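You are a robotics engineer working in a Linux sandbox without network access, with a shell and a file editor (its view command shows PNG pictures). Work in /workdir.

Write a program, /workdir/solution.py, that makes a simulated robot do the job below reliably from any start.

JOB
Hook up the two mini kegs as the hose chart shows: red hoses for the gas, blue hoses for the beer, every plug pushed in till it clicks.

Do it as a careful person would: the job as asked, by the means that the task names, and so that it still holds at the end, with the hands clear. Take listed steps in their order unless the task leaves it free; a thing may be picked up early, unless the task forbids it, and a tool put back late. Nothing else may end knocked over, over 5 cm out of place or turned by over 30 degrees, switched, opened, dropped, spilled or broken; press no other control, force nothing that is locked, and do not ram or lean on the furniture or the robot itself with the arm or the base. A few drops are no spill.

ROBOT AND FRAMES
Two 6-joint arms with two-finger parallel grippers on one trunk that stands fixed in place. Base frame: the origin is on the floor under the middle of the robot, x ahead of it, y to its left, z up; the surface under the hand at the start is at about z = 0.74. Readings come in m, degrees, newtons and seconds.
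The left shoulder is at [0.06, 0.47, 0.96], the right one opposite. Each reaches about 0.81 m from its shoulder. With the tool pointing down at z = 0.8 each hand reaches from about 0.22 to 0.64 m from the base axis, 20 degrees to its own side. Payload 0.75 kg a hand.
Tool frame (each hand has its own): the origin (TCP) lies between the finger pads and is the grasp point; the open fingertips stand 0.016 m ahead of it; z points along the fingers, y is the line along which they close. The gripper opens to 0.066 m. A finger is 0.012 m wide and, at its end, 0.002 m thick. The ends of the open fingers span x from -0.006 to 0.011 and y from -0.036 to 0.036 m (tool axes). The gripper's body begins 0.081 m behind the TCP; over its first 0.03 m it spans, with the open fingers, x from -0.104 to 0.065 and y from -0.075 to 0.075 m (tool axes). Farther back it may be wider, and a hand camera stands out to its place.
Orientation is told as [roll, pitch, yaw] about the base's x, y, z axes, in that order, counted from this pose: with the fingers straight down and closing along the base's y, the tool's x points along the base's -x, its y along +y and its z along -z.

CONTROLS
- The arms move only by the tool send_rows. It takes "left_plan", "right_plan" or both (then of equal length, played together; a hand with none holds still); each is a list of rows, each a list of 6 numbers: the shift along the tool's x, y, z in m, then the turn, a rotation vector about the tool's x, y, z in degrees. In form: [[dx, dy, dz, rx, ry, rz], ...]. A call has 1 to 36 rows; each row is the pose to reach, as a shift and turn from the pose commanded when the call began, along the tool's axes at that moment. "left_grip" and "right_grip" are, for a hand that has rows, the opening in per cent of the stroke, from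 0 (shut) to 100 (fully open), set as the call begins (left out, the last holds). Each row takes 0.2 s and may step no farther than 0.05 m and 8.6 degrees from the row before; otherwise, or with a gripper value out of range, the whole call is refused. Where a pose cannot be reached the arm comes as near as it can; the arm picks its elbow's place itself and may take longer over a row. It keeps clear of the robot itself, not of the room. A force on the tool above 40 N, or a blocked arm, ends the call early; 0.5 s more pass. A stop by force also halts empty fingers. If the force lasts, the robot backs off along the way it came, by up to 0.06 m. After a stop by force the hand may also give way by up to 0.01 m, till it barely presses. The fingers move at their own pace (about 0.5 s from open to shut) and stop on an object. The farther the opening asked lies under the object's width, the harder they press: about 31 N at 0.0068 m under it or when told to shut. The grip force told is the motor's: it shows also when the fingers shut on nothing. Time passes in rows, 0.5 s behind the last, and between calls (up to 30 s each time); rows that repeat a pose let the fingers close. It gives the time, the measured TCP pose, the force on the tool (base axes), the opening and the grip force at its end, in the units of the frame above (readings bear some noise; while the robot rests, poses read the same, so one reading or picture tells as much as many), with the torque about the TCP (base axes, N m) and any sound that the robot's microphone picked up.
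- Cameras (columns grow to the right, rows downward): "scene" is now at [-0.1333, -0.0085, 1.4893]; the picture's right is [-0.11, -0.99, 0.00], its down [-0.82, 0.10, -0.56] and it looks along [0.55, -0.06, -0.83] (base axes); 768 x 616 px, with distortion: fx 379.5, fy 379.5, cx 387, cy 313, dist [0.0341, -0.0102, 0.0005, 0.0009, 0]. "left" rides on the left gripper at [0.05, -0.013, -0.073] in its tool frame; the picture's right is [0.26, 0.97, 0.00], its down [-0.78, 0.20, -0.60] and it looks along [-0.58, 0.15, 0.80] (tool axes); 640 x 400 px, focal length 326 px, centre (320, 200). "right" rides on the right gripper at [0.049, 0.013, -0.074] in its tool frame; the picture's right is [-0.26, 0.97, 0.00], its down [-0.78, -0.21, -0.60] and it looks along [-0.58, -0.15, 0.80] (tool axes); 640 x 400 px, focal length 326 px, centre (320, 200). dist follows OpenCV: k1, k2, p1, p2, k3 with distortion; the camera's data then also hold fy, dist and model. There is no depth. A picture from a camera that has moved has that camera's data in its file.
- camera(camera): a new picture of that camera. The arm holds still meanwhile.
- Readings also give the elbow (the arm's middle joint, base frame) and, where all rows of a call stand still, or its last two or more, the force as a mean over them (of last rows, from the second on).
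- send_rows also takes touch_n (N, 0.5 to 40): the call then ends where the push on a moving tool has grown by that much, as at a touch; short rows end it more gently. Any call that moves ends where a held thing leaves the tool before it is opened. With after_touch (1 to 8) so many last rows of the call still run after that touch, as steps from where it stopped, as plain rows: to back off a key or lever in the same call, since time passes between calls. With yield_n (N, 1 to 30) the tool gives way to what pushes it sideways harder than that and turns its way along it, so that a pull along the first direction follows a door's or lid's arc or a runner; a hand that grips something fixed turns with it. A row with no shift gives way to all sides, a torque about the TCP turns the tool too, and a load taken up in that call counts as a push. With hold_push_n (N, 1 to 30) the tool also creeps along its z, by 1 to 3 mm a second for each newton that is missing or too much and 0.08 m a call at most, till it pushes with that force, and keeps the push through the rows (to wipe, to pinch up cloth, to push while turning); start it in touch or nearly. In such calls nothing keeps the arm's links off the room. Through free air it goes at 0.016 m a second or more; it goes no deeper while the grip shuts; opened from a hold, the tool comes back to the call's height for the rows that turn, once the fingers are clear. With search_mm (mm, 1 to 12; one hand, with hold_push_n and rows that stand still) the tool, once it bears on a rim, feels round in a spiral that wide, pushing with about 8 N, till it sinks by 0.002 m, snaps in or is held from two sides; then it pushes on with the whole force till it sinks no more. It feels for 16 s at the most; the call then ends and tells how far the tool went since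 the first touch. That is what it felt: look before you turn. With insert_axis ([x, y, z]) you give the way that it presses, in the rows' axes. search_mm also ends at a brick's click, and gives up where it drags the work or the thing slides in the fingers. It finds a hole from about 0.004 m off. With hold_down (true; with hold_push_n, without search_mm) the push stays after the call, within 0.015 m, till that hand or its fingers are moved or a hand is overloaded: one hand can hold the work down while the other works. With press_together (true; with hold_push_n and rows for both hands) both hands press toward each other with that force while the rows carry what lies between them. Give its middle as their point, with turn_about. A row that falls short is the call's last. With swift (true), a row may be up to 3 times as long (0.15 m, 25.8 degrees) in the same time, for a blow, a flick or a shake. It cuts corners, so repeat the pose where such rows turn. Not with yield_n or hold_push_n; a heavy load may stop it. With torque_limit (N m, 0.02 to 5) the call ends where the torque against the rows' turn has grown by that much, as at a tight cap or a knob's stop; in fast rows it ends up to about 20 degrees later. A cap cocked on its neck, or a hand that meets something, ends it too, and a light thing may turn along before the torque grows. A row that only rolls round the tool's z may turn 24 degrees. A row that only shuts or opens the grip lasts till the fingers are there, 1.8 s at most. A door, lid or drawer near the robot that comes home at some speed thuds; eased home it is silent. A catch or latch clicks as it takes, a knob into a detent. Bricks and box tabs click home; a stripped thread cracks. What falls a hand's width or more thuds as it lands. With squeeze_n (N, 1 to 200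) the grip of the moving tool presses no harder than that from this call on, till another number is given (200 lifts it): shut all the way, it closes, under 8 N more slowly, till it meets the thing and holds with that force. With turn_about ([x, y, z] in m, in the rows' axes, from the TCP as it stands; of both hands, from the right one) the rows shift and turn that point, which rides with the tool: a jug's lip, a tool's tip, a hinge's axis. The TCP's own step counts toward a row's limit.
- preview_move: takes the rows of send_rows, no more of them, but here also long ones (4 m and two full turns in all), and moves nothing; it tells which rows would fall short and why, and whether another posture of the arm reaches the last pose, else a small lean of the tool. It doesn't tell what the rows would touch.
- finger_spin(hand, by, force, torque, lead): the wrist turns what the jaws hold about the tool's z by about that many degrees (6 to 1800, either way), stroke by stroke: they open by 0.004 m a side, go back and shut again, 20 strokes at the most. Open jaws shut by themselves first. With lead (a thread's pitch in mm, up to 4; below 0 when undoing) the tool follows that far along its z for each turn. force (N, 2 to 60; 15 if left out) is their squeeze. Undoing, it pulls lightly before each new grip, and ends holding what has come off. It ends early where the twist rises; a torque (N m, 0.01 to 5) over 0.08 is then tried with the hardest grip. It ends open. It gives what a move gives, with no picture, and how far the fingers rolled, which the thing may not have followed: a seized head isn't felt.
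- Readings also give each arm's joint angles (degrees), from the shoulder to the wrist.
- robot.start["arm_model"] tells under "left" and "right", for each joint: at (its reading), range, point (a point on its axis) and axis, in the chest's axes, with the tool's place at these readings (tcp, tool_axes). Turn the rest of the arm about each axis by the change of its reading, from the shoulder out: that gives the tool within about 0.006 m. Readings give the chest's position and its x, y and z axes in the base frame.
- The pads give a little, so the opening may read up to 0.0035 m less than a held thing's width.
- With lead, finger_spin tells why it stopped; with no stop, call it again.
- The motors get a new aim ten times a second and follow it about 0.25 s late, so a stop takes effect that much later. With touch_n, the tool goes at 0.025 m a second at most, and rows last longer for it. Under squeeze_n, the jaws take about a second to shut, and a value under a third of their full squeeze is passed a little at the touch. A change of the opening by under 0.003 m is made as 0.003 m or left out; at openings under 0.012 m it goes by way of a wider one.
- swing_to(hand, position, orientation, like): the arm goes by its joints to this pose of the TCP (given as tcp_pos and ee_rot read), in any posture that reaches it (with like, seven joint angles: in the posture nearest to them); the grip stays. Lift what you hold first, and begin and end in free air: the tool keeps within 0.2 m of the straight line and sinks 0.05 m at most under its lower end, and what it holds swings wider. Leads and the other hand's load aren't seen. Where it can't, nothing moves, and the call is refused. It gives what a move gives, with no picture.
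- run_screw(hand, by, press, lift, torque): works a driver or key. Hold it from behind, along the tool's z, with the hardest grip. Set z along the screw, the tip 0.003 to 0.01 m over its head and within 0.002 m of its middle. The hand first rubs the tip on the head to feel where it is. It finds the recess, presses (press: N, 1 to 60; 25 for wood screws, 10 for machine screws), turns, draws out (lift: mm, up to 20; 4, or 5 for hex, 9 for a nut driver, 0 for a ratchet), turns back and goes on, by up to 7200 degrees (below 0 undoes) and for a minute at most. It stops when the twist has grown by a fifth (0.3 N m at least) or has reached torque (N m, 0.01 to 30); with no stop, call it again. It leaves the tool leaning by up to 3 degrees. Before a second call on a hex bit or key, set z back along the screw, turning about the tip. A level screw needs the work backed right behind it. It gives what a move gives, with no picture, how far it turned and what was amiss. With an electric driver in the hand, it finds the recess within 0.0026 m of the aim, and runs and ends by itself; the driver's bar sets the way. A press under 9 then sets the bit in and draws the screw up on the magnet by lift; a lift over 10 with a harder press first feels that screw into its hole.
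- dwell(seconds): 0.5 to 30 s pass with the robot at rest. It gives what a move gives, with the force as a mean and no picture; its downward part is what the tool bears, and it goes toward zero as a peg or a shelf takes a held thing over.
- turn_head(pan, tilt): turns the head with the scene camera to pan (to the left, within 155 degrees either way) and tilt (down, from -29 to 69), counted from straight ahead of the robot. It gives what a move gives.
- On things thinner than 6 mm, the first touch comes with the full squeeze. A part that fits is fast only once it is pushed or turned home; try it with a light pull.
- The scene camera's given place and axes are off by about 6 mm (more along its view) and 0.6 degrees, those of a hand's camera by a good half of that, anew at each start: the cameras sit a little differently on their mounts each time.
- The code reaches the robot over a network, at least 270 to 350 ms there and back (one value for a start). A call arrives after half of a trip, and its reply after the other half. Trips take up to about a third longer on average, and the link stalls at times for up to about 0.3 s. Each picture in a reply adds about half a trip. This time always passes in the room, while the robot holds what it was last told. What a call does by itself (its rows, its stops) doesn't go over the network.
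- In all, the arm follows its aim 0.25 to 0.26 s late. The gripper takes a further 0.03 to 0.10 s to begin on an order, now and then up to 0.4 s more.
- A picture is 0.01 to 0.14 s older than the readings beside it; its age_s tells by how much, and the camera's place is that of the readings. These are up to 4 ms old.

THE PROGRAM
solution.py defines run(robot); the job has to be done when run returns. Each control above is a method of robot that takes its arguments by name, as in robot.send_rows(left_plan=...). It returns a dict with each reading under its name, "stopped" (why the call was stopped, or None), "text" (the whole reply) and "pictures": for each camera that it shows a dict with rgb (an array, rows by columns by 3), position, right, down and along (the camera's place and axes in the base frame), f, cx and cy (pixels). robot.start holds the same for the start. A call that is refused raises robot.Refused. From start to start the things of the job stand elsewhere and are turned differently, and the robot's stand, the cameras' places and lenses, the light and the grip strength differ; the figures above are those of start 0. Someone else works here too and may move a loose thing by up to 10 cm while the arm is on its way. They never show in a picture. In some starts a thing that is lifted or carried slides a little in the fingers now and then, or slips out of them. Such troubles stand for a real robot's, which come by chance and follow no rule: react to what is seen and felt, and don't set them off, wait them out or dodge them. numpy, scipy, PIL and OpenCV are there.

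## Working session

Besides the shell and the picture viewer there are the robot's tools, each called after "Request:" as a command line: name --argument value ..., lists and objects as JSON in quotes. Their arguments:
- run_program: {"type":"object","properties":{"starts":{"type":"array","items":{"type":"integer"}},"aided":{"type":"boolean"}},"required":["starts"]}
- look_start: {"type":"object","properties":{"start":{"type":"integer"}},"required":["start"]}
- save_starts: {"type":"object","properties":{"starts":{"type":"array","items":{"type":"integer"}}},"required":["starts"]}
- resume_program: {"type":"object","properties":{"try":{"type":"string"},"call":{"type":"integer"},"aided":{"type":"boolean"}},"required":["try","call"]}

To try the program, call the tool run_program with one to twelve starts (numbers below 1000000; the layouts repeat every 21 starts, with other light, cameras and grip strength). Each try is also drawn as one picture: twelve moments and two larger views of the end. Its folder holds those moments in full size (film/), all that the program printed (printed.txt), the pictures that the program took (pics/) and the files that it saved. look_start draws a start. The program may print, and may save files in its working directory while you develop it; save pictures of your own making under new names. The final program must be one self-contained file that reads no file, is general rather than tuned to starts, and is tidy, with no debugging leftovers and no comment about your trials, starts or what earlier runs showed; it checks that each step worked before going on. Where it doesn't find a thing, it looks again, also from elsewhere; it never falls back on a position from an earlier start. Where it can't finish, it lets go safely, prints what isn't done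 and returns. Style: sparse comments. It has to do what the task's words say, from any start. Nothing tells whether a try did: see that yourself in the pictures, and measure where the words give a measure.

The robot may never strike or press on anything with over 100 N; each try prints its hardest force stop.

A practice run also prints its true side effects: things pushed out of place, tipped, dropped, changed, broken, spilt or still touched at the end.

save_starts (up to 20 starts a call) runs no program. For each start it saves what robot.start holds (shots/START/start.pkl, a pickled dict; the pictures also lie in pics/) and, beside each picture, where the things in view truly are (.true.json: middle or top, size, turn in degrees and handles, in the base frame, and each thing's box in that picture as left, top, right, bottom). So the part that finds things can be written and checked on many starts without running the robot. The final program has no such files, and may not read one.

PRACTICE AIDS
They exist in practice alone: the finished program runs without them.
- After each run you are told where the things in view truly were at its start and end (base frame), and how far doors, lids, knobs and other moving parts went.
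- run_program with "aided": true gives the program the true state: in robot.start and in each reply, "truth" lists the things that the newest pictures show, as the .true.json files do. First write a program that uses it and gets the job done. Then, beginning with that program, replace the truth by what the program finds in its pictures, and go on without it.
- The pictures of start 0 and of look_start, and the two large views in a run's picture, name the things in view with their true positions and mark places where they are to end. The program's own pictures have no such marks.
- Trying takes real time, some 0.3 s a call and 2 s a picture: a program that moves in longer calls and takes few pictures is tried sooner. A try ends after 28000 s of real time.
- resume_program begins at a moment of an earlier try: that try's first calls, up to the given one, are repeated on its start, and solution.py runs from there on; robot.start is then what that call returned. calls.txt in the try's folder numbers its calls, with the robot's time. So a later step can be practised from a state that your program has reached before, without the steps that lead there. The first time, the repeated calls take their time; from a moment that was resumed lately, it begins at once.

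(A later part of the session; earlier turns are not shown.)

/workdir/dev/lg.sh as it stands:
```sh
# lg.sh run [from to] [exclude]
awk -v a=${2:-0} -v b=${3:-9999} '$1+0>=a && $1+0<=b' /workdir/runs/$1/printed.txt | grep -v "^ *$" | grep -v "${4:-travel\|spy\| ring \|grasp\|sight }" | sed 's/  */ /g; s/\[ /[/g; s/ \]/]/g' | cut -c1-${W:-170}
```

```bash
cd /workdir; W=170 sh dev/lg.sh 044_start23 95 215 'spy\| ring \|lean\|depth\|try\|rings\|push\|mount\|shut'
```

```text
 96 185 FIRST TIGHT move left cost 33.363 8.086 [0.498 0.106 0.75] [0.342 0.9397 0.] spot None
 96 185 grasp left cost 8.086 pitch 39.0 y_z 0.407 skew 0.0
 96 185 travel left [0.4407 0.0688 0.8424] cost 0.062 gap 0.075
 98 195 sight [([0.492, 0.119, 0.742], [0.17, 0.98, 0.1], 0.82)] [([0.498, 0.125, 0.75], 93)]
 98 195 grasp left cost 12.616 pitch -10.0 y_z 0.207 skew 0.0
 98 195 travel left [0.4749 0.1486 0.8485] cost 0.041 gap 0.056
100 199 sight [([0.495, 0.119, 0.755], [0.18, 0.98, 0.03], 0.84)] [([0.498, 0.125, 0.75], 93)]
100 199 grasp left cost 13.652 pitch 8.374 y_z 0.407 skew 0.924
102 202 sight [([0.492, 0.12, 0.75], [0.2, 0.98, 0.01], 0.79)] [([0.498, 0.125, 0.75], 93)]
102 202 grasp left cost 13.552 pitch 8.0 y_z 0.407 skew 0.0
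104 204 sight [([0.493, 0.121, 0.75], [0.19, 0.98, 0.02], 0.76)] [([0.498, 0.125, 0.75], 93)]
104 204 grasp left cost 13.592 pitch 8.0 y_z 0.407 skew 0.0
106 207 sight [([0.493, 0.121, 0.75], [0.18, 0.98, 0.03], 0.79)] [([0.498, 0.125, 0.75], 93)]
106 207 grasp left cost 13.624 pitch 8.0 y_z 0.407 skew 0.0
108 208 sight [([0.493, 0.121, 0.75], [0.18, 0.98, 0.03], 0.79)] [([0.498, 0.125, 0.75], 93)]
108 208 grasp left cost 13.66 pitch 7.923 y_z 0.407 skew -0.19
110 213 TROUBLE the left arm was stopped: stopped in row 6 (left hand): the held thing left the tool; the commanded pose is now the measured one
114 220 travel left [0.25 0.45 1.1] cost 0.0 gap 0.114
117 226 FIRST TIGHT move left cost 41.746 16.468 [0.5 0.112 0.75] [0.1736 0.9848 0.] spot None
117 226 grasp left cost 13.468 pitch 8.0 y_z 0.407 skew 0.0
117 226 travel left [0.4544 0.1227 0.8552] cost 0.0 gap 0.087
119 236 sight [([0.492, 0.123, 0.75], [0.13, 0.99, -0.0], 0.79)] [([0.499, 0.13, 0.749], 92)]
119 236 grasp left cost 13.375 pitch 8.0 y_z 0.407 skew 0.0
121 238 sight [([0.493, 0.124, 0.75], [0.13, 0.99, 0.01], 0.79)] [([0.499, 0.13, 0.749], 92)]
121 238 grasp left cost 13.534 pitch 8.0 y_z 0.407 skew 0.0
123 241 sight [([0.493, 0.125, 0.749], [0.13, 0.99, 0.01], 0.78)] [([0.499, 0.13, 0.749], 92)]
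123 241 grasp left cost 13.546 pitch 8.0 y_z 0.407 skew 0.0
125 243 sight [([0.494, 0.126, 0.75], [0.12, 0.99, 0.02], 0.77)] [([0.499, 0.13, 0.749], 92)]
125 243 grasp left cost 13.611 pitch 8.0 y_z 0.407 skew 0.0
127 245 sight [([0.494, 0.126, 0.749], [0.12, 0.99, 0.02], 0.78)] [([0.499, 0.13, 0.749], 92)]
127 245 grasp left cost 13.589 pitch 8.017 y_z 0.407 skew 0.041
129 249 TROUBLE the left arm was stopped: stopped in row 3 (left hand): the held thing left the tool; the commanded pose is now the measured one
133 256 travel left [0.25 0.45 1.1] cost 0.0 gap 0.1
136 262 FIRST stout keg BEER right cost 29.418 19.468 [0.454 -0.358 0.75] [-0. -1. 0.] spot [0.3433 0.0339 0.753]
136 262 grasp right cost 24.141 pitch 39.0 y_z -0.407 skew 0.0
136 262 travel right [0.4129 -0.3034 0.8424] cost 0.004 gap 0.047
138 271 sight [([0.452, -0.347, 0.744], [-0.16, -0.99, 0.03], 0.82)] [([0.459, -0.35, 0.749], 89)]
138 271 grasp right cost 34.563 pitch 8.0 y_z -0.407 skew 0.0
138 271 TROUBLE there is no room to grasp a plug
142 278 travel right [0.25 -0.45 1.1] cost 0.0 gap 0.084
144 282 FIRST stout keg BEER right cost 32.418 19.468 [0.454 -0.358 0.75] [-0. -1. 0.] spot [0.3433 0.0339 0.753]
144 282 grasp right cost 24.141 pitch 39.0 y_z -0.407 skew 0.0
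144 282 travel right [0.4129 -0.3034 0.8424] cost 0.003 gap 0.047
146 290 sight [([0.451, -0.347, 0.745], [-0.15, -0.99, 0.02], 0.83)] [([0.459, -0.35, 0.749], 89)]
146 290 grasp right cost 32.561 pitch 35.0 y_z -0.407 skew 0.0
148 292 sight [([0.452, -0.346, 0.747], [-0.12, -0.99, -0.03], 0.81)] [([0.459, -0.35, 0.749], 89)]
148 292 grasp right cost 33.29 pitch 39.0 y_z -0.407 skew 0.0
150 295 sight [([0.453, -0.347, 0.747], [-0.13, -0.99, -0.02], 0.88)] [([0.459, -0.35, 0.749], 89)]
150 295 grasp right cost 37.065 pitch 35.0 y_z -0.407 skew 0.0
150 295 TROUBLE there is no room to grasp a plug
154 302 travel right [0.25 -0.45 1.1] cost 0.118 gap 0.043
156 306 FIRST TIGHT move left cost 44.746 19.468 [0.504 0.11 0.75] [0.1736 0.9848 0.] spot None
156 306 grasp left cost 13.468 pitch 8.0 y_z 0.407 skew 0.0
156 306 travel left [0.4584 0.1207 0.8552] cost 0.0 gap 0.083
158 316 sight [([0.497, 0.122, 0.751], [0.17, 0.98, -0.02], 0.83)] [([0.504, 0.129, 0.749], 92)]
158 316 grasp left cost 12.821 pitch 8.0 y_z 0.407 skew 0.0
160 318 sight [([0.498, 0.124, 0.751], [0.15, 0.99, 0.02], 0.81)] [([0.504, 0.129, 0.749], 92)]
160 318 grasp left cost 13.61 pitch 8.0 y_z 0.407 skew 0.0
162 320 sight [([0.498, 0.125, 0.749], [0.15, 0.99, 0.02], 0.75)] [([0.504, 0.129, 0.749], 92)]
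162 320 grasp left cost 13.594 pitch 8.0 y_z 0.407 skew 0.0
164 322 sight [([0.498, 0.125, 0.75], [0.15, 0.99, 0.02], 0.77)] [([0.504, 0.129, 0.749], 92)]
164 322 grasp left cost 13.587 pitch 8.0 y_z 0.407 skew 0.0
166 325 sight [([0.499, 0.125, 0.749], [0.15, 0.99, 0.02], 0.78)] [([0.504, 0.129, 0.749], 92)]
166 325 grasp left cost 13.581 pitch 8.001 y_z 0.407 skew 0.002
169 330 held [3. -0.8 12.5] pitch 7.4 side -0.1 0.702 0.017 [([0.504, 0.129, 0.808], 93)]
171 335 put down 0.0 [0.3 0.162 0.749]
171 335 travel left [0.3008 0.1574 0.8311] cost 0.0 gap 0.059
176 347 travel left [0.25 0.45 1.1] cost 0.0 gap 0.115
178 351 FIRST stout keg BEER right cost 9.74 0.821 [0.312 0.16 0.75] [-0.1736 0.9848 0.] spot [0.3076 -0.3737 0.753]
178 351 grasp right cost 0.33 pitch 43.0 y_z -0.0 skew 0.0
178 351 travel right [0.3226 0.0998 0.842] cost 0.0 gap 0.084
180 362 sight [([0.309, 0.173, 0.768], [-0.33, 0.94, 0.12], 0.8)] [([0.305, 0.176, 0.754], 94)]
180 362 grasp right cost 1.533 pitch 39.0 y_z 0.206 skew 0.0
182 365 sight [([0.31, 0.173, 0.764], [-0.34, 0.93, 0.17], 0.81)] [([0.305, 0.176, 0.754], 94)]
182 365 grasp right cost 3.543 pitch 35.0 y_z 0.205 skew 0.0
184 367 sight [([0.31, 0.172, 0.765], [-0.33, 0.93, 0.13], 0.87)] [([0.305, 0.176, 0.754], 94)]
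184 367 grasp right cost 3.723 pitch 35.0 y_z 0.206 skew 0.0
186 369 sight [([0.31, 0.172, 0.765], [-0.33, 0.94, 0.12], 0.88)] [([0.305, 0.176, 0.754], 94)]
186 369 grasp right cost 1.578 pitch 39.0 y_z 0.206 skew 0.0
188 371 sight [([0.311, 0.172, 0.765], [-0.33, 0.93, 0.13], 0.91)] [([0.305, 0.176, 0.754], 94)]
188 371 grasp right cost 3.71 pitch 34.99 y_z 0.206 skew -0.049
191 375 held [2. 0.6 8.4] pitch 39.8 side 0.9 0.768 0.017 [([0.306, 0.173, 0.803], 93)]
191 375 plant 2.867 [0.3076 -0.3737 0.753]
191 375 travel right [0.3188 -0.2858 1.148] cost 0.221 gap 0.089
192 383 heard send_rows thud, thud
196 388 travel right [0.4381 -0.2091 1.0164] cost 0.022 gap 0.12
198 391 held [2.6 0.6 7.9] pitch 38.4 side 0.5 0.699 0.017 [([0.445, -0.206, 1.004], 1)]
199 391 insert stout keg BEER right cost 1.089 az -12.0
201 395 held [2.7 0.4 7.8] pitch 38.5 side 0.8 0.791 0.017 [([0.494, -0.123, 0.967], 2)]
203 399 held [2.8 0.6 8.2] pitch 38.5 side 0.7 0.793 0.017 [([0.537, -0.172, 0.948], 2)]
205 401 held [2.3 0.5 7.8] pitch 39.8 side 0.4 0.779 0.017 [([0.538, -0.172, 0.95], 2)]
207 403 held [2.6 1. 8.1] pitch 39.4 side 0.7 0.8 0.017 [([0.548, -0.175, 0.948], 1)]
213 416 held [2.8 0.9 7.7] pitch 39.5 side 0.9 0.646 0.017 [([0.55, -0.175, 0.937], 1)]
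```

```bash
cd /workdir; python3 dev/show.py 044_start23 3 0.7 0s 95s 116s 155s 177s 192-199s; ls runs/044_start23 runs/044_start23/film
```

```text
runs/044_start23:
calls.txt
film
film.png
pics
printed.txt
solution.py
tape.pkl

runs/044_start23/film:
00_0s.png
01_132s.png
02_393s.png
03_577s.png
04_705s.png
05_822s.png
06_914s.png
07_970s.png
08_975s.png
09_1003s.png
10_1010s.png
11_1026s.png
```

View /workdir/v/m.png

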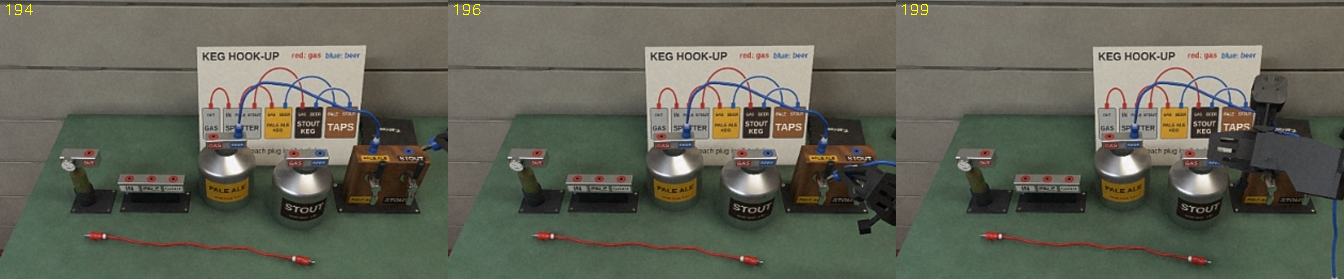

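```bash
cd /workdir; cat dev/show.py; ls runs/044_start23/pics | grep scene | head -40
```

```text
# show.py run cols scale call[@box] ... : montage of the pictures of those calls
import sys,glob,pickle,cv2,numpy as np
def tape(run):
    f=open(glob.glob('/workdir/runs/%s'%run)[0]+'/tape.pkl','rb'); T=[]
    while True:
        try: T.append(pickle.load(f))
        except EOFError: return T
if __name__=='__main__':
    T=tape(sys.argv[1]); cols,sc=int(sys.argv[2]),float(sys.argv[3]); ims=[]
    for a in sys.argv[4:]:
        box=None
        if '@' in a: a,b=a.split('@'); box=[int(v) for v in b.split(',')]
        cam=None
        if a[-1] in 'sh': cam=a[-1]; a=a[:-1]
        lo,hi=(a.split('-')*2)[:2]
        for n in range(int(lo),min(int(hi)+1,len(T))):
            if T[n][0] not in ('camera','spy'): continue
            for k,p in T[n][2]['pictures'].items():
                if cam and (k=='scene')!=(cam=='s'): continue
                im=cv2.imdecode(p['rgb'],-1)[:,:,::-1]
                b=box or ((170,120,590,382) if k=='scene' else None)
                if b: im=im[b[1]:b[3],b[0]:b[2]]
                s=sc*(640/420 if k=='scene' and not box else 1)
                im=cv2.resize(im,None,fx=s,fy=s,interpolation=cv2.INTER_CUBIC if s>1 else cv2.INTER_AREA)
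                cv2.putText(im,str(n),(3,14),0,0.5,(0,255,255),1); ims.append(im)
    H=max(i.shape[0] for i in ims);W=max(i.shape[1] for i in ims)
    ims=[np.pad(i,((0,H-i.shape[0]),(0,W-i.shape[1]),(0,0))) for i in ims]
    while len(ims)%cols: ims.append(ims[0]*0)
    cv2.imwrite('/workdir/v/m.png',np.vstack([np.hstack(ims[i:i+cols]) for i in range(0,len(ims),cols)]))
000_scene.json
000_scene.png
011_scene.json
011_scene.png
012_scene.json
012_scene.png
032_scene.json
032_scene.png
034_scene.json
034_scene.png
038_scene.json
038_scene.png
054_scene.json
054_scene.png
063_scene.json
063_scene.png
066_scene.json
066_scene.png
087_scene.json
087_scene.png
091_scene.json
091_scene.png
106_scene.json
106_scene.png
114_scene.json
114_scene.png
116_scene.json
116_scene.png
133_scene.json
133_scene.png
140_scene.json
140_scene.png
154_scene.json
154_scene.png
160_scene.json
160_scene.png
163_scene.json
163_scene.png
168_scene.json
168_scene.png
```

```bash
cd /workdir; python3 dev/show.py 044_start23 3 1.0 '90-100s@130,130,650,460' '170-194s@130,130,650,460'
```

```text
(no output)
```

View /workdir/v/m.png

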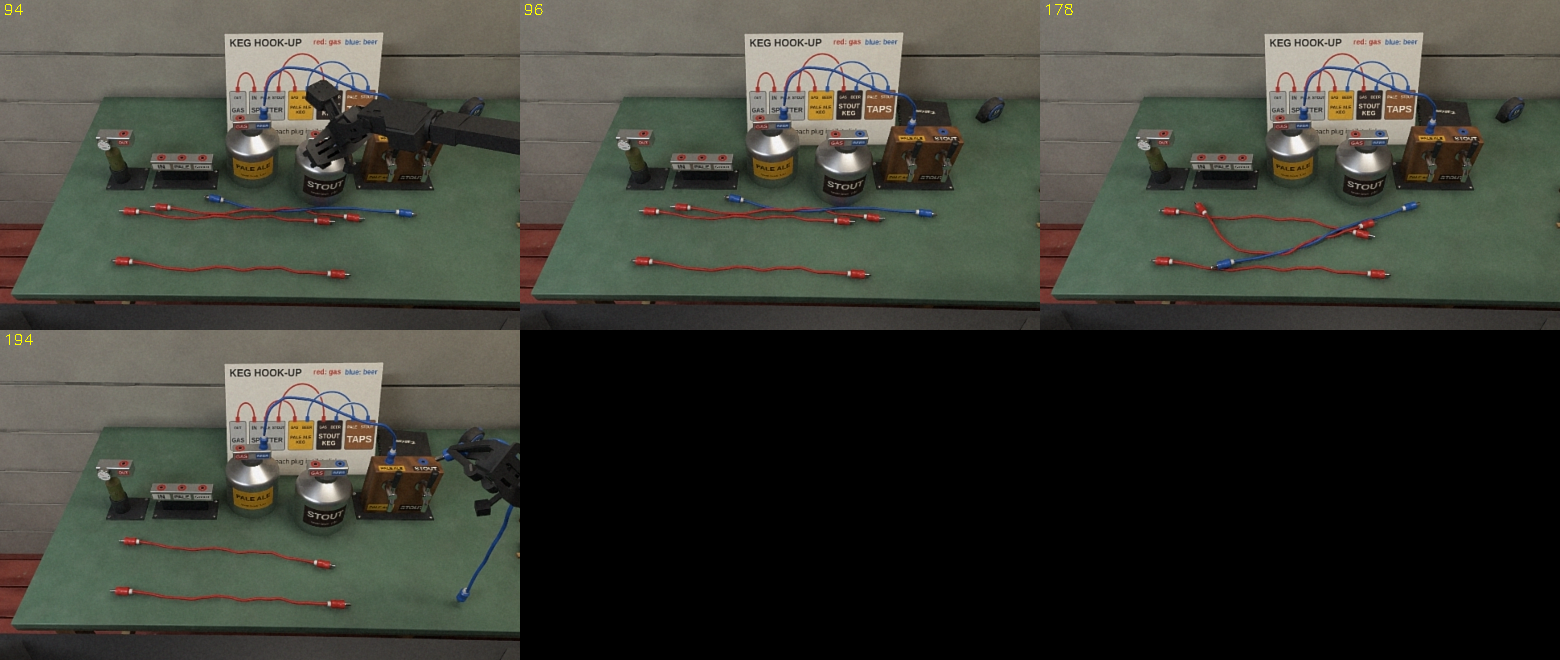

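```bash
cd /workdir; python3 dev/show.py 044_start23 3 1.0 '0-66s@130,200,650,460'; W=150 sh dev/lg.sh 044_start23 0 66 'spy\| ring \|lean\|depth\|try\|rings\|push\|mount\|shut\|grasp \|sight \|held \['
```

```text
 10 10 survey [0.69 0.72 0.53 0.72 0.74] [0.574 0.315] [0.572 0.241] [0.572 0.189] [0.572 0.137] [0.6016 0.0409] [0.6064 -0.0149] [0.544 -0.133] [0.54
 11 10 FIRST tap PALE right cost 9.966 0.0 [0.368 -0.426 0.75] [-0. -1. 0.] spot [0.3536 -0.1333 0.753]
 11 10 travel right [0.368 -0.3648 0.842] cost 0.0 gap 0.05
 24 37 plant 0.546 [0.3536 -0.1333 0.753]
 24 37 travel right [0.3445 -0.2066 1.1504] cost 0.0 gap 0.064
 29 49 travel right [0.523 -0.4102 0.9791] cost 0.203 gap 0.03
 32 55 insert tap PALE right cost 2.622 az 88.0
 47 86 heard send_rows snap
 47 86 SEATED tap PALE
 50 92 slip out -2.633 [0.5903 -0.6093 0.9651] [-0.0066 -0.2587 -0.9659]
 52 96 travel right [0.25 -0.45 1.1] cost 0.074 gap 0.142
 54 102 free end [(None, None, 6.0), ([0.36, -0.22], 1.4, 1.7), ([0.498, 0.106], 1.4, 13.0), ([0.454, -0.36], 0.9, 10.7)] [0.3536 -0.1333 0.753]
 54 102 SECOND pale keg BEER right cost 1.262 True [0.36 -0.22 0.75]
 54 102 travel right [0.3665 -0.2348 0.8593] cost 0.0 gap 0.064
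 56 111 travel right [0.3614 -0.2338 0.8673] cost 0.0 gap 0.064
Trying again: the left arm was stopped: stopped in row 6 (left hand): the held thing left the tool; the commanded pose is now the measured one
Trying again: the left arm was stopped: stopped in row 3 (left hand): the held thing left the tool; the commanded pose is now the measured one
Trying again: a plug is not where it was
Trying again: a plug is not where it was
Trying again: no loose red hose was found within reach
Trying again: a plug is not where it was
Trying again: no loose red hose was found within reach
Trying again: a plug is not where it was
Traceback (most recent call last):
 File "solution.py", line 1705, in connect
 self.first_end(ends)
 ~~~~~~~~~~~~~~^^^^^^
 File "solution.py", line 1604, in first_end
 self.pick(arm, plug, None, plugs)
 ~~~~~~~~~^^^^^^^^^^^^^^^^^^^^^^^^
 File "solution.py", line 1253, in pick
 seen = sighted((0.04, 15 if anchor is None else 25), (0.055, 30), (0.055, 90))
 File "solution.py", line 1245, in sighted
 raise Trouble('a plug is not where it was')
<run_path>.Trouble: a plug is not where it was
During handling of the above exception, another exception occurred:
Traceback (most recent call last):
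 File "solution.py", line 1787, in run
 _run(Tape(robot, *RESUME))
 ~~~~^^^^^^^^^^^^^^^^^^^^^^
 File "solution.py", line 1728, in run
 job.connect(*hose)
 ~~~~~~~~~~~^^^^^^^
 File "solution.py", line 1713, in connect
 if self.troubles >= STOP: raise RuntimeError #D
 ^^^^^^^^^^^^^^^^^^
RuntimeError
```

View /workdir/v/m.png

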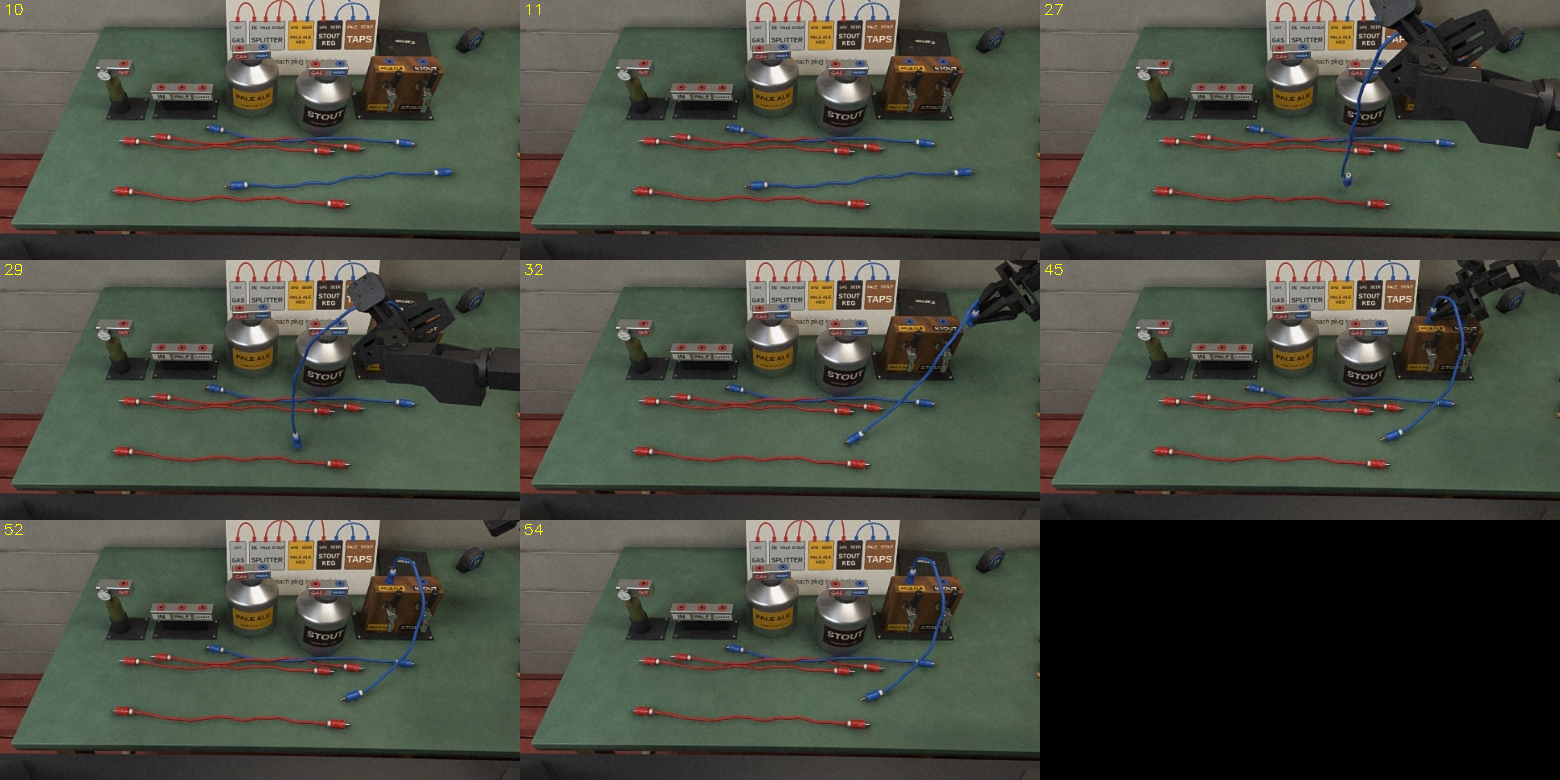

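```bash
cd /workdir; ls shots | sort -n | tr '\n' ' '; ls shots/2 shots/2/pics; cat > dev/lay.py <<'E'
import cv2,numpy as np,sys,glob
ims=[]
for s in sys.argv[1:]:
    im=cv2.imread(glob.glob(f'/workdir/shots/{s}/pics/*scene.png')[0])
    im=im[215:395,150:620]
    im=cv2.resize(im,None,fx=1.12,fy=1.12,interpolation=cv2.INTER_CUBIC)
    cv2.putText(im,str(s),(3,14),0,0.5,(0,255,255),1); ims.append(im)
while len(ims)%3: ims.append(ims[0]*0)
cv2.imwrite('/workdir/v/m.png',np.vstack([np.hstack(ims[i:i+3]) for i in range(0,len(ims),3)]))
E
python3 dev/lay.py $(seq 0 19)
```

```text
0 1 2 3 4 5 6 7 8 9 10 11 12 13 14 15 16 17 18 19 shots/2:
pics
start.pkl

shots/2/pics:
000_left.json
000_left.png
000_left.true.json
000_right.json
000_right.png
000_right.true.json
000_scene.json
000_scene.png
000_scene.true.json
```

View /workdir/v/m.png

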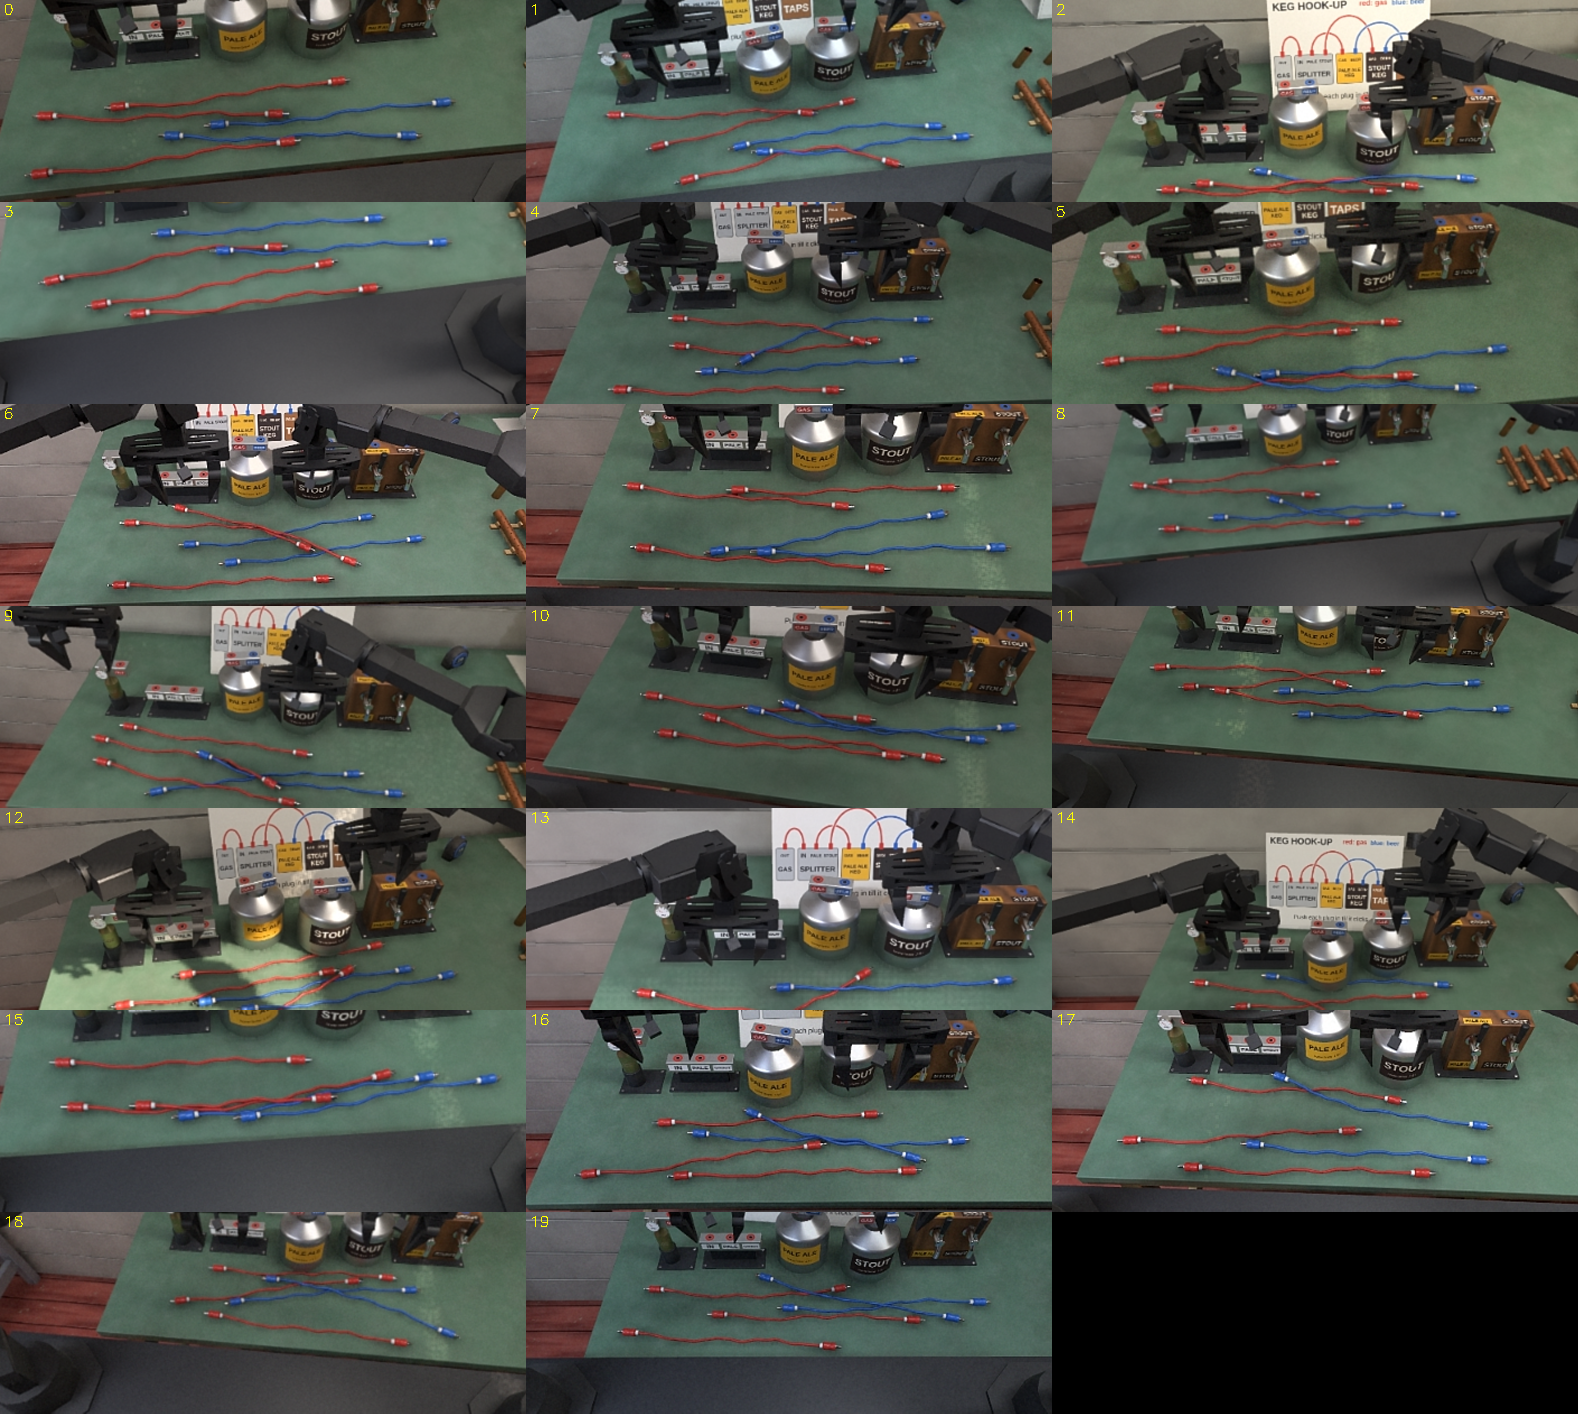

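```bash
cd /workdir/dev; cat p_room.py; sed -n 1,200p p_arm.py
```

```text
# ---------------------------------------------------------------- planning

# The hand as boxes in tool axes (x from, x to, y from, y to, z from, z to): fingers, rail, camera, mount, wrist.
HAND = 0.001 * np.array([(-9, 15, -19, 19, -12, 13), (-17, 23, -28, 28, -35, -12), (-28, 30, -45, 45, -81, -35),
                         (-23, 23, -75, 75, -105, -81), (23, 66, -27, 1, -100, -62), (-96, -23, -21, 21, -135, -90),
                         (-105, -96, -21, 21, -125, -110), (-40, 40, -42, 42, -245, -105)]).reshape(-1, 3, 2)
HAND_CORNERS = np.array([corner for box in HAND[2:] for corner in itertools.product(*box)])
FINGER_ENDS = np.array([[x, y, 0.016] for x in (-0.002, 0.008) for y in (-0.017, 0.017)])
LUMP = np.array([-0.09, 0, -0.115])
GRASP_POINT = np.array([0.002, 0, 0.009])
PITCH = 43  # A held plug's angle from the tool's x towards its z.
AZIMUTHS = np.radians(np.arange(-104, 105, 4))
LOOKOUTS = (-0.27, -0.18, 0.22), (-0.24, 0.42, 0.22), (-0.24, 0.45, 0.28), (-0.27, -0.24, 0.28)


def beads(radius, *points):
    """Balls (x, y, z, radius) along a line of points."""
    rows = [np.linspace(a, b, int(norm(b - a) / radius) + 2) for a, b in zip(points, points[1:])]
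    return np.pad(np.vstack(rows), ((0, 0), (0, 1)), constant_values=radius)


def hose_beads(a, b):
    """Balls along the likely course of a hose between two plugs."""
    t = np.linspace(0, 1, 30)[:, None]
    start, end = a.centre - 0.02 * a.axis, b.centre - 0.02 * b.axis
    curves = [(1 - t) ** 2 * (1 + 2 * t) * start + t ** 2 * (3 - 2 * t) * end
              - 3 * h * t * (1 - t) * ((1 - t) * a.axis + t * b.axis) for h in np.arange(0.04, 0.3, 0.02)]
    curve = min(curves, key=lambda c: abs(norm(np.diff(c, axis=0)).sum() - HOSE_LENGTH))
    return np.pad(curve, ((0, 0), (0, 1)), constant_values=0.004)


def seated(socket):
    return Part(socket + 0.0145 * UP, -UP)


def equipment_beads(sockets, filled):
    outlet, inlet, _, last, *kegs, pale, stout = [sockets[name] for name in SOCKETS]
    rows = [beads(0.018, outlet + [0, -0.005, -0.018], outlet + [0, 0.05, -0.018], outlet + [-0.02, 0.05, -0.018]),
            beads(0.02, outlet + [0, 0.04, -0.03], outlet + [0, 0.04, -0.15])]
    rows += [beads(0.019, inlet + [0, 0.012, -z], last + [0, -0.012, -z]) for z in (0.018, 0.055)]
    for gas, beer in (kegs[:2], kegs[2:]):
        middle = (gas + beer) / 2
        rows += [beads(0.017, gas - 0.015 * UP, beer - 0.015 * UP),
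                 beads(0.066, middle - 0.078 * UP, middle - 0.18 * UP)]
    rows += [beads(0.02, pale + [x, 0.02, -z], stout + [x, -0.02, -z])
             for x, z in ((0, 0.019), (-0.022, 0.019), (-0.022, 0.06), (-0.022, 0.11))]
    for tap in (pale, stout):
        rows += [beads(0.019, tap + [-0.0725, 0, 0.02], tap + [-0.0725, 0, -0.03]),
                 beads(0.013, tap + [-0.045, 0, -0.045], tap + [-0.075, 0, -0.045], tap + [-0.09, 0, -0.08])]
    rows += [beads(0.01, sockets[name] + 0.008 * UP, sockets[name] + 0.03 * UP) for name in filled]
    return np.vstack(rows)


class Room:
    """What one arm has to keep clear of: the equipment, the robot's own front, and if it can the hoses."""

    def __init__(self, arm, hard, hoses, shift):
        self.arm = arm
        own = [beads(0.03, np.array([0.143, -0.56, z]), np.array([0.143, 0.56, z])) for z in (0.79, 0.842)]
        self.hard, self.hoses = np.vstack([hard + [*shift, 0], *own]), [hose + [*shift, 0] for hose in hoses]
        self.boxes = HAND.copy()
        self.boxes[:, 1] = np.sort(HAND[:, 1] * arm.left)

    def gap(self, balls, p, R, first_box=0):
        local, boxes = ((balls[:, :3] - p) @ R)[:, None], self.boxes[first_box:]
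        out = np.maximum(boxes[..., 0] - local, local - boxes[..., 1])
        return (norm(np.maximum(out, 0)) + np.minimum(out.max(-1), 0) - balls[:, 3:]).min()

    def cost(self, p, R, margin=0.03, first_box=0, weight=12):
        cost = self.arm.strain(p, R)
        if np.isfinite(cost):
            cost += weight * max(0, 1 - self.gap(self.hard, p, R, first_box) / margin) ** 2
            cost += sum(0.6 * np.clip(1 - self.gap(hose, p, R, 2) / 0.015, 0, 1.8) ** 2 for hose in self.hoses)
        return cost

    def grasp(self, plug, pitch=PITCH, near=None, leeway=0.3):
        """The best grasp of a plug as (cost, p, R), if possible within the leeway (radians) of a given orientation."""
        centre, axis = plug[:2]
        rear = max(0, -axis[2])
        floor = centre[2] - max(0.009 + 0.01 * rear, 0.003 + TIP * rear)
        top = across(axis)[1] * -1
        best = np.inf, np.inf, None, None
        tilts = [*np.arange(pitch, 30, -4), min(pitch, 20), 8, -10]
        for roll, tilt in itertools.product(np.arange(-180, 180, 12), tilts):
            over = rot(axis * np.radians(roll)) @ top
            z = axis * np.sin(np.radians(tilt)) - over * np.cos(np.radians(tilt))
            y = np.cross(axis, over)
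            R = np.column_stack([np.cross(y, z), y, z])
            p = centre - R @ GRASP_POINT
            lift = max(0, floor - 0.0005 - p[2] - (FINGER_ENDS @ R[2]).min())
            if lift > 0.0055 * max(over[2], 0) or p[2] + (HAND_CORNERS @ R[2]).min() < floor + 0.002:
                continue
            p = p + over * lift / max(over[2], 0.1)
            cost = (lift / 0.002) ** 2 + min(((tilt - pitch) / 5) ** 2, 7.5 + abs(tilt - pitch) / 40)
            cost += 0.8 * (1 - over[2]) + 3 * R[2, 1] ** 2
            change = 0 if near is None else (norm(rotvec(R @ near.T)) / leeway) ** 2
            if cost + change < best[0]:
                cost += self.cost(p, R, 0.026, weight=42) + 0.3 * self.cost(*backed(p, R, 0.1), 0.04)
                cost += 35 * max(0, 1 - self.gap(self.hard, *backed(p, R, 0.05)) / 0.02) ** 2
                best = min(best, (cost + change, cost, p, R), key=first)
        return best[1:]

    def insertion(self, socket, held):
        """The cost of plugging in with the hand facing along each of the azimuths."""
        costs = 0.5 * (AZIMUTHS - bearing(socket - self.arm.shoulder)) ** 2
        for i, azimuth in enumerate(AZIMUTHS):
            R = upright(held, azimuth)
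            costs[i] += self.cost(*holding(held, socket - 0.009 * UP, R), 0.022, 1)
            if np.isfinite(costs[i]):
                costs[i] += 0.3 * self.cost(*holding(held, socket + 0.01 * UP, R), 0.022, 1)
                costs[i] += 0.3 * min(self.cost(*lookout(socket, azimuth, self.arm, 1)), 8)
        return (costs + ndimage.maximum_filter1d(np.where(np.isfinite(costs), costs, 0), 5)) / 2

    def best_pitch(self, socket):
        """The pitch to hold a plug at for this socket, and the cost of each azimuth. A flatter hand reaches farther."""
        options = []
        for pitch in (PITCH, PITCH - 4, PITCH - 8):
            costs = self.insertion(socket, hold_at(pitch - 3)) + (PITCH - pitch) ** 2 / 30
            farther = socket + 0.01 * unit((socket - self.arm.shoulder) * [1, 1, 0])
            costs += 6 * np.isinf(self.insertion(farther, hold_at(pitch + 1)))
            options.append((costs.min(), pitch, costs))
            if costs.min() < 3:
                break
        return min(options, key=first)[1:]

    def route(self, poses, low):
        """The poses, bent upward or towards the robot where they come too close to something."""
        bump = np.sqrt(np.abs(np.sin(np.pi * np.arange(1, len(poses) + 1) / len(poses))))
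        options = []
        for back, up in itertools.product((0, 0.05, 0.1), (0, 0.05, 0.1, 0.16)):
            path = [(p + k * np.array([-back, 0, up]), R) for (p, R), k in zip(poses, bump)]
            detour = 2 * back + (35 if low else 2) * up
            options.append((np.mean([self.cost(*pose, 0.05) for pose in path]) + detour, path))
            if options[0][0] < 0.1:
                break
        return min(options, key=first)


def fouling(way):
    """The cost, for each azimuth, of the hand's body pushing aside a hose that arches this way."""
    return np.maximum(0, (np.degrees(np.sign(way[1]) * (bearing(way) - AZIMUTHS)) - 115) / 20) ** 2


def dangling(arm, held, spot):
    """How to hold a hose so that its far plug dangles a little beyond the spot, as (cost, pose)."""
    way, best = unit(spot.axis * [1, 1, 0]), (np.inf, None)
    for short, swing in itertools.product((0, 0.025, 0.055, 0.095, 0.145, 0.2), (0, -0.3, 0.3, -0.6, 0.6)):
        lean, place = rot(UP * swing) @ way, (spot.centre + (0.045 - short) * way) * [1, 1, 0]
        least = 30 * short + (short / 0.05) ** 2 + 2 * lean[0] ** 2 + swing ** 2 + 100 * max(0, 0.305 - place[0])
        for azimuth, cost in zip(AZIMUTHS[::3], (least + 2 * fouling(lean) + 0.5 * AZIMUTHS ** 2)[::3]):
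            if cost < best[0]:
                R = rot(np.cross(UP, lean) * np.pi / 4) @ upright(held, azimuth)
                pose = holding(held, place - 0.13 * lean + (BENCH + 0.385) * UP, R)
                best = min(best, (cost + arm.strain(*pose), pose), key=first)
    return best


def backed(p, R, distance):
    return p + R @ [0.2 * distance, 0, -distance], R


def facing(azimuth, dip):
    """The tool pointing that way and that far below level, with its camera underneath."""
    z = level(azimuth) * np.cos(dip) - UP * np.sin(dip)
    y = level(azimuth + np.pi / 2)
    return np.column_stack([np.cross(y, z), y, z])


def upright(held, azimuth, up=UP):
    R = facing(azimuth, np.radians(held_pitch(held)))
    return turn_onto(R @ held.axis, -up) @ R


def held_pitch(held):
    return np.degrees(np.arctan2(held.axis[2], held.axis[0]))


def hold_at(pitch):
    return Part(GRASP_POINT, np.array([np.cos(np.radians(pitch)), 0, np.sin(np.radians(pitch))]))


def nose_down(way, socket):
    """The axis of a plug on the bench that is tipped forward by its hose, which arches down from the socket."""
    dip = 0.23 + 3 * (socket[2] - SPLITTER_TOP)
    return way * np.cos(dip) - UP * np.sin(dip)


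def headed(plug, azimuth, limit=np.pi):
    return plug._replace(axis=rot(UP * np.clip(wrapped(azimuth - bearing(plug.axis)), -limit, limit)) @ plug.axis)


def tip_of(plug):
    return plug.centre + TIP * plug.axis


def jutting(held):
    return (tip_of(held) - FINGER_ENDS[2] * [1, 0, 1]) @ held.axis


def bite(held):
    """How far the fingers' ends reach past the plug's axis."""
    return np.cross(FINGER_ENDS[0] - held.centre, held.axis)[1]


def holding(held, tip, R):
    return tip - R @ tip_of(held), R


def laying(centre, azimuth, pitch, grasp_point=GRASP_POINT):
    """The pose of a hand that holds a level plug at this place, with its tip pointing that way."""
    R = facing(azimuth + np.pi, np.radians(90 + pitch))
    return centre - R @ grasp_point, R


def lookout(socket, azimuth, arm, view):
    """A pose whose camera sees the socket past the fingers and the held plug."""
    slope, aside, distance = LOOKOUTS[view]
    R = facing(azimuth, np.radians(43))
    return socket - R @ ([0.05, -0.013 * arm.left, -0.073] + distance * unit([slope, aside * arm.left, 1])), R


def peeking(arm, held, ring, azimuth, height, beyond, aside=0.0):
    """A pose with the plug upright and this high over the ring, whose camera sees the ring just past the tip."""
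    mark = tip_of(held) + beyond * held.axis + [0, aside, 0]
    ray, R = mark - arm.eye, upright(held, azimuth, ring.axis)
    return ring.centre - R @ (mark + ray * (height - beyond) / (ray @ held.axis)), R


def carry_path(start, held, end):
    """Poses between two, such that the hose stays on its side of the hand instead of swinging over it."""
    def described(p, R):
        hose = -R @ held.axis
        azimuth = bearing((turn_onto(hose, UP) @ R)[:, 2])
        return np.r_[p + R @ tip_of(held), azimuth, wrapped(bearing(hose) - azimuth), np.radians(angle(hose, UP))]

    a, b = described(*start), described(*end)
    if b[5] < 0.35:
        limit = max(abs(a[4]), 2.0)
        b[4] = np.clip(a[4] + a[3] - b[3], -limit, limit)
    n = int(max(norm(b[:3] - a[:3]) / 0.02, np.abs(b[3:] - a[3:]).max() / 0.07)) + 1
    steps = [(x[:3], rot(level(x[3] + x[4] + np.pi / 2) * x[5]) @ upright(held, x[3]))
             for x in np.linspace(a, b, n + 1)[1:]]
    rest = rotvec(end[1] @ steps[-1][1].T)
    return [holding(held, tip, rot(rest * (i + 1) / n) @ R) for i, (tip, R) in enumerate(steps)]

# ---------------------------------------------------------------- arms

JOINTS = [0, 1, 3, 4, 5, 6]
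STIFFNESS = np.array([160.0, 220.0, 370.0, 35.0, 105.0, 12.0])
# Degrees to each joint's end, and to a straight elbow and wrist: the least, the ample, and how much they matter.
STRAIN = np.array([[2, 1.5, 2, 20, 2, 4, 16, 9], [10, 5, 5, 40, 10, 14, 50, 30], [3, 3, 3, 3, 3, 3, 7, 3]])


def between(a, b, step, degrees):
    """Even steps from one pose to another."""
    shift, turn = b[0] - a[0], rotvec(b[1] @ a[1].T)
    n = int(max(norm(shift) / step, np.degrees(norm(turn)) / degrees)) + 1
    return [(a[0] + shift * t, rot(turn * t) @ a[1]) for t in np.arange(1, n + 1) / n]


class Arm:
    """Kinematics and motion of one arm. It keeps track of the pose that was last commanded."""

    def __init__(self, job, side):
        self.job, self.side = job, side
        start = job.robot.start
        model = start['arm_model'][side]
        at = np.radians(model['at'])[JOINTS]
        self.range = np.radians(model['range'])[JOINTS]
        points = np.array(model['point'])[JOINTS] + start['chest position']
        axes = unit(model['axis'])[JOINTS]
        tcp = np.array(model['tcp']) + start['chest position']
        self.shoulder = points[1]
        upper, fore = points[2] - points[1], points[4] - points[2]
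        self.lengths = norm(upper), norm(fore), norm(tcp - points[4])
        out = unit((points[4] - points[1]) * [1, 1, 0])
        side_axis = np.cross(UP, out)
        self.signs = np.sign([axes[0] @ UP, axes[1] @ side_axis, axes[2] @ side_axis, axes[3] @ fore,
                              axes[4] @ side_axis, axes[5] @ (tcp - points[4])])
        self.zero = np.zeros(6)
        self.zero = at - self.joints_for(tcp, Rotation.from_matrix(np.transpose(model['tool_axes'])).as_matrix())
        self.aim, self.aim_known, self.shifts = self.pose, False, []
        self.left = 1 if side == 'left' else -1
        self.eye = (start['pictures'][side]['position'] - self.pose[0]) @ self.pose[1]

    def chain(self, q):
        """Joint places, joint axes and the tool's pose."""
        a = (q - self.zero) * self.signs
        X, Y = np.eye(3)[:2]
        base = rot(UP * a[0])
        upper = base @ rot(Y * a[1])
        fore = upper @ rot(Y * a[2])
        roll = fore @ rot(X * a[3])
        hand = roll @ rot(Y * a[4]) @ rot(X * a[5])
        elbow = self.shoulder + upper[:, 0] * self.lengths[0]
        wrist = elbow + fore[:, 0] * self.lengths[1]
        places = np.array([self.shoulder, self.shoulder, elbow, wrist, wrist, wrist])
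        axes = np.array([UP, base[:, 1], base[:, 1], fore[:, 0], roll[:, 1], hand[:, 0]]) * self.signs[:, None]
        return places, axes, wrist + hand[:, 0] * self.lengths[2], hand[:, ::-1] * [-1, 1, 1]

    def pose_for(self, q):
        return self.chain(q)[2:]

    def joints_for(self, p, R):
        """The elbow-up, wrist-down solution, or None out of reach."""
        l1, l2, l3 = self.lengths
        w = p - R[:, 2] * l3 - self.shoulder
        d = norm(w)
        if not 0.1 < d < l1 + l2:
            return None
        yaw = np.arctan2(w[1], w[0])
        lift = -np.arctan2(w[2], np.hypot(w[0], w[1])) - np.arccos((l1 * l1 + d * d - l2 * l2) / (2 * l1 * d))
        bend = np.pi - np.arccos((l1 * l1 + l2 * l2 - d * d) / (2 * l1 * l2))
        M = (rot(UP * yaw) @ rot([0, lift + bend, 0])).T @ (R * [-1, 1, 1])[:, ::-1]
        wrist = np.arctan2(M[1, 0], -M[2, 0]), np.arccos(np.clip(M[0, 0], -1, 1)), np.arctan2(M[0, 1], M[0, 2])
        return np.r_[yaw, lift, bend, wrist] * self.signs + self.zero

    def jacobian(self, q):
        places, axes, p, _ = self.chain(q)
        return np.cross(axes, p - places).T

    def likely_shift(self, place):
        """How far off this arm's readings put things near a place, going by the sockets that it has reached."""
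        weights = np.array([np.exp(-(norm(socket - place) / 0.13) ** 2) for socket, _ in self.shifts])
        return weights @ np.reshape([shift for _, shift in self.shifts], (-1, 3)) / (weights.sum() + 0.15)

    def reading(self, name):
        return self.job.state[f'{self.side}_{name}']

    @property
    def pose(self):
        turn = Rotation.from_euler('xyz', self.reading('ee_rot'), degrees=True).as_matrix()
        return np.array(self.reading('tcp_pos'), float), turn @ TOOL_DOWN

    @property
    def q(self):
        q = self.joints_for(*self.pose)
        return np.radians(self.reading('joint angles'))[JOINTS] if q is None else q

    def slack(self, q):
        """Middle and half width of the band in which a joint's aim can move while friction holds the joint."""
        reach = norm((self.pose_for(q)[0] - self.shoulder)[:2])
        middle = np.array([0, -2.6 * reach, -0.35, 0, 0, 0]) * self.signs
        return np.radians(middle), np.radians([0.17, 0.25 + 1.5 * reach, 0.42, 0.22, 0.3, 0.22])

    def strain(self, p, R):
        """How awkward a pose is: 0 well within reach, infinite out of it."""
        q = self.joints_for(p, R)
        if q is None:
            return np.inf
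        spare = np.degrees(np.r_[np.minimum(q - self.range[:, 0], self.range[:, 1] - q), (q - self.zero)[[2, 4]]])
        least, ample, weight = STRAIN
        return np.inf if (spare < least).any() else weight @ np.clip((ample - spare) / (ample - least), 0, 1) ** 2

    def swing(self, p, R):
        orientation = Rotation.from_matrix(R @ TOOL_DOWN).as_euler('xyz', degrees=True)
        reply = self.job.call('swing_to', hand=self.side, position=list(p), orientation=list(orientation))
        self.aim, self.aim_known = (np.array(p, float), R), not reply['stopped']

    def send(self, aims, grip=None, **options):
        aims = [pose for a, b in zip([self.aim] + aims, aims) for pose in between(a, b, 0.048, 8.3)]
        for i in range(0, len(aims), 36):
            p0, R0 = self.aim
            rows = [[*R0.T @ (p - p0), *np.degrees(rotvec(R0.T @ R))] for p, R in aims[i:i + 36]]
            order = {f'{self.side}_plan': rows}
            if grip is not None:
                order[f'{self.side}_grip'] = grip
            reply = self.job.call('send_rows', **order, **options)
            self.aim = aims[i:i + 36][-1]
            stop = reply['stopped'] or next((reply[key] for key in reply if 'out of reach' in key), None)
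            if stop:
                self.aim, self.aim_known = self.pose, False
                raise Trouble(f'the {self.side} arm was stopped: {stop}')

    def grip(self, opening, squeeze=200):
        self.send([self.aim] * 3, opening, squeeze_n=squeeze)

    def solve(self, p, R):
        q = self.joints_for(p, R)
        if q is None:
            raise Trouble(f"a place is out of the {self.side} arm's reach")
        return q

    def trace(self, poses, grip=None):
        """Moves through the poses, leading each joint's aim past the friction that holds the joint back."""
        q, aims = self.q, []
        lead = self.solve(*self.aim) - q
        for pose in poses:
            goal = self.solve(*pose)
            middle, half = self.slack(goal)
            share = np.clip(np.abs(goal - q) / np.radians(0.06), 0, 1)
            lead = lead + share * (middle + half * np.sign(goal - q) - lead)
            aims.append(self.pose_for(goal + lead))
            q = goal
        self.send(aims + aims[-1:] * 2, grip)

    def nudge(self, p, R, step=0.02, grip=None):
        self.trace(between(self.pose, (p, R), step, 4), grip)

    def rise(self, way, step):
        """Moves that way, and also towards the shoulder if the arm is at full stretch."""
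        p, R = self.pose
        goals = [p + way + share * norm(way) * unit(self.shoulder - p) for share in (0, 0.3, 0.6, 1)]
        self.nudge(next((goal for goal in goals if self.joints_for(goal, R) is not None), p), R, step)

    def sweep(self, p, R):
        """The poses on a straight line of the joints from here to there."""
        a, b = self.q, self.solve(p, R)
        n = int(max(norm(p - self.pose[0]) / 0.025, np.degrees(np.abs(b - a).max()) / 5)) + 1
        return [self.pose_for(a + (b - a) * t) for t in np.arange(1, n + 1) / n]

    def press(self, down, force, turns, sway=0):
        """Pushes along a direction while a small sideways force and a lean circle round, so that nothing wedges."""
        q, (p, R) = self.q, self.pose
        middle, half = self.slack(q)
        sink = self.solve(p + 0.002 * down, R) - q
        friction = middle + 0.5 * half * np.clip(sink / np.radians(0.1), -1, 1)
        phi = np.arange(8 * turns + 1)[:, None] * np.pi / 4
        a, b = across(down)
        ways = np.clip(np.minimum(1.5 * phi / phi[-1], phi[::-1]), 0, 1) * (np.cos(phi) * a + np.sin(phi) * b)
        aims = []
        for way in ways:
            lean = rot(np.cross(way, down) * np.radians(sway))
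            goal = self.solve(p + 0.022 * down - lean @ (0.02 * down), lean @ R)
            aims.append(self.pose_for(goal + friction + (force * down + 3.5 * way) @ self.jacobian(q) / STIFFNESS))
        self.send(aims)

    def relax(self):
        rest = self.pose_for(self.q + self.slack(self.q)[0])
        self.send(between(self.aim, rest, 0.01, 4) + [rest] * 2)
```

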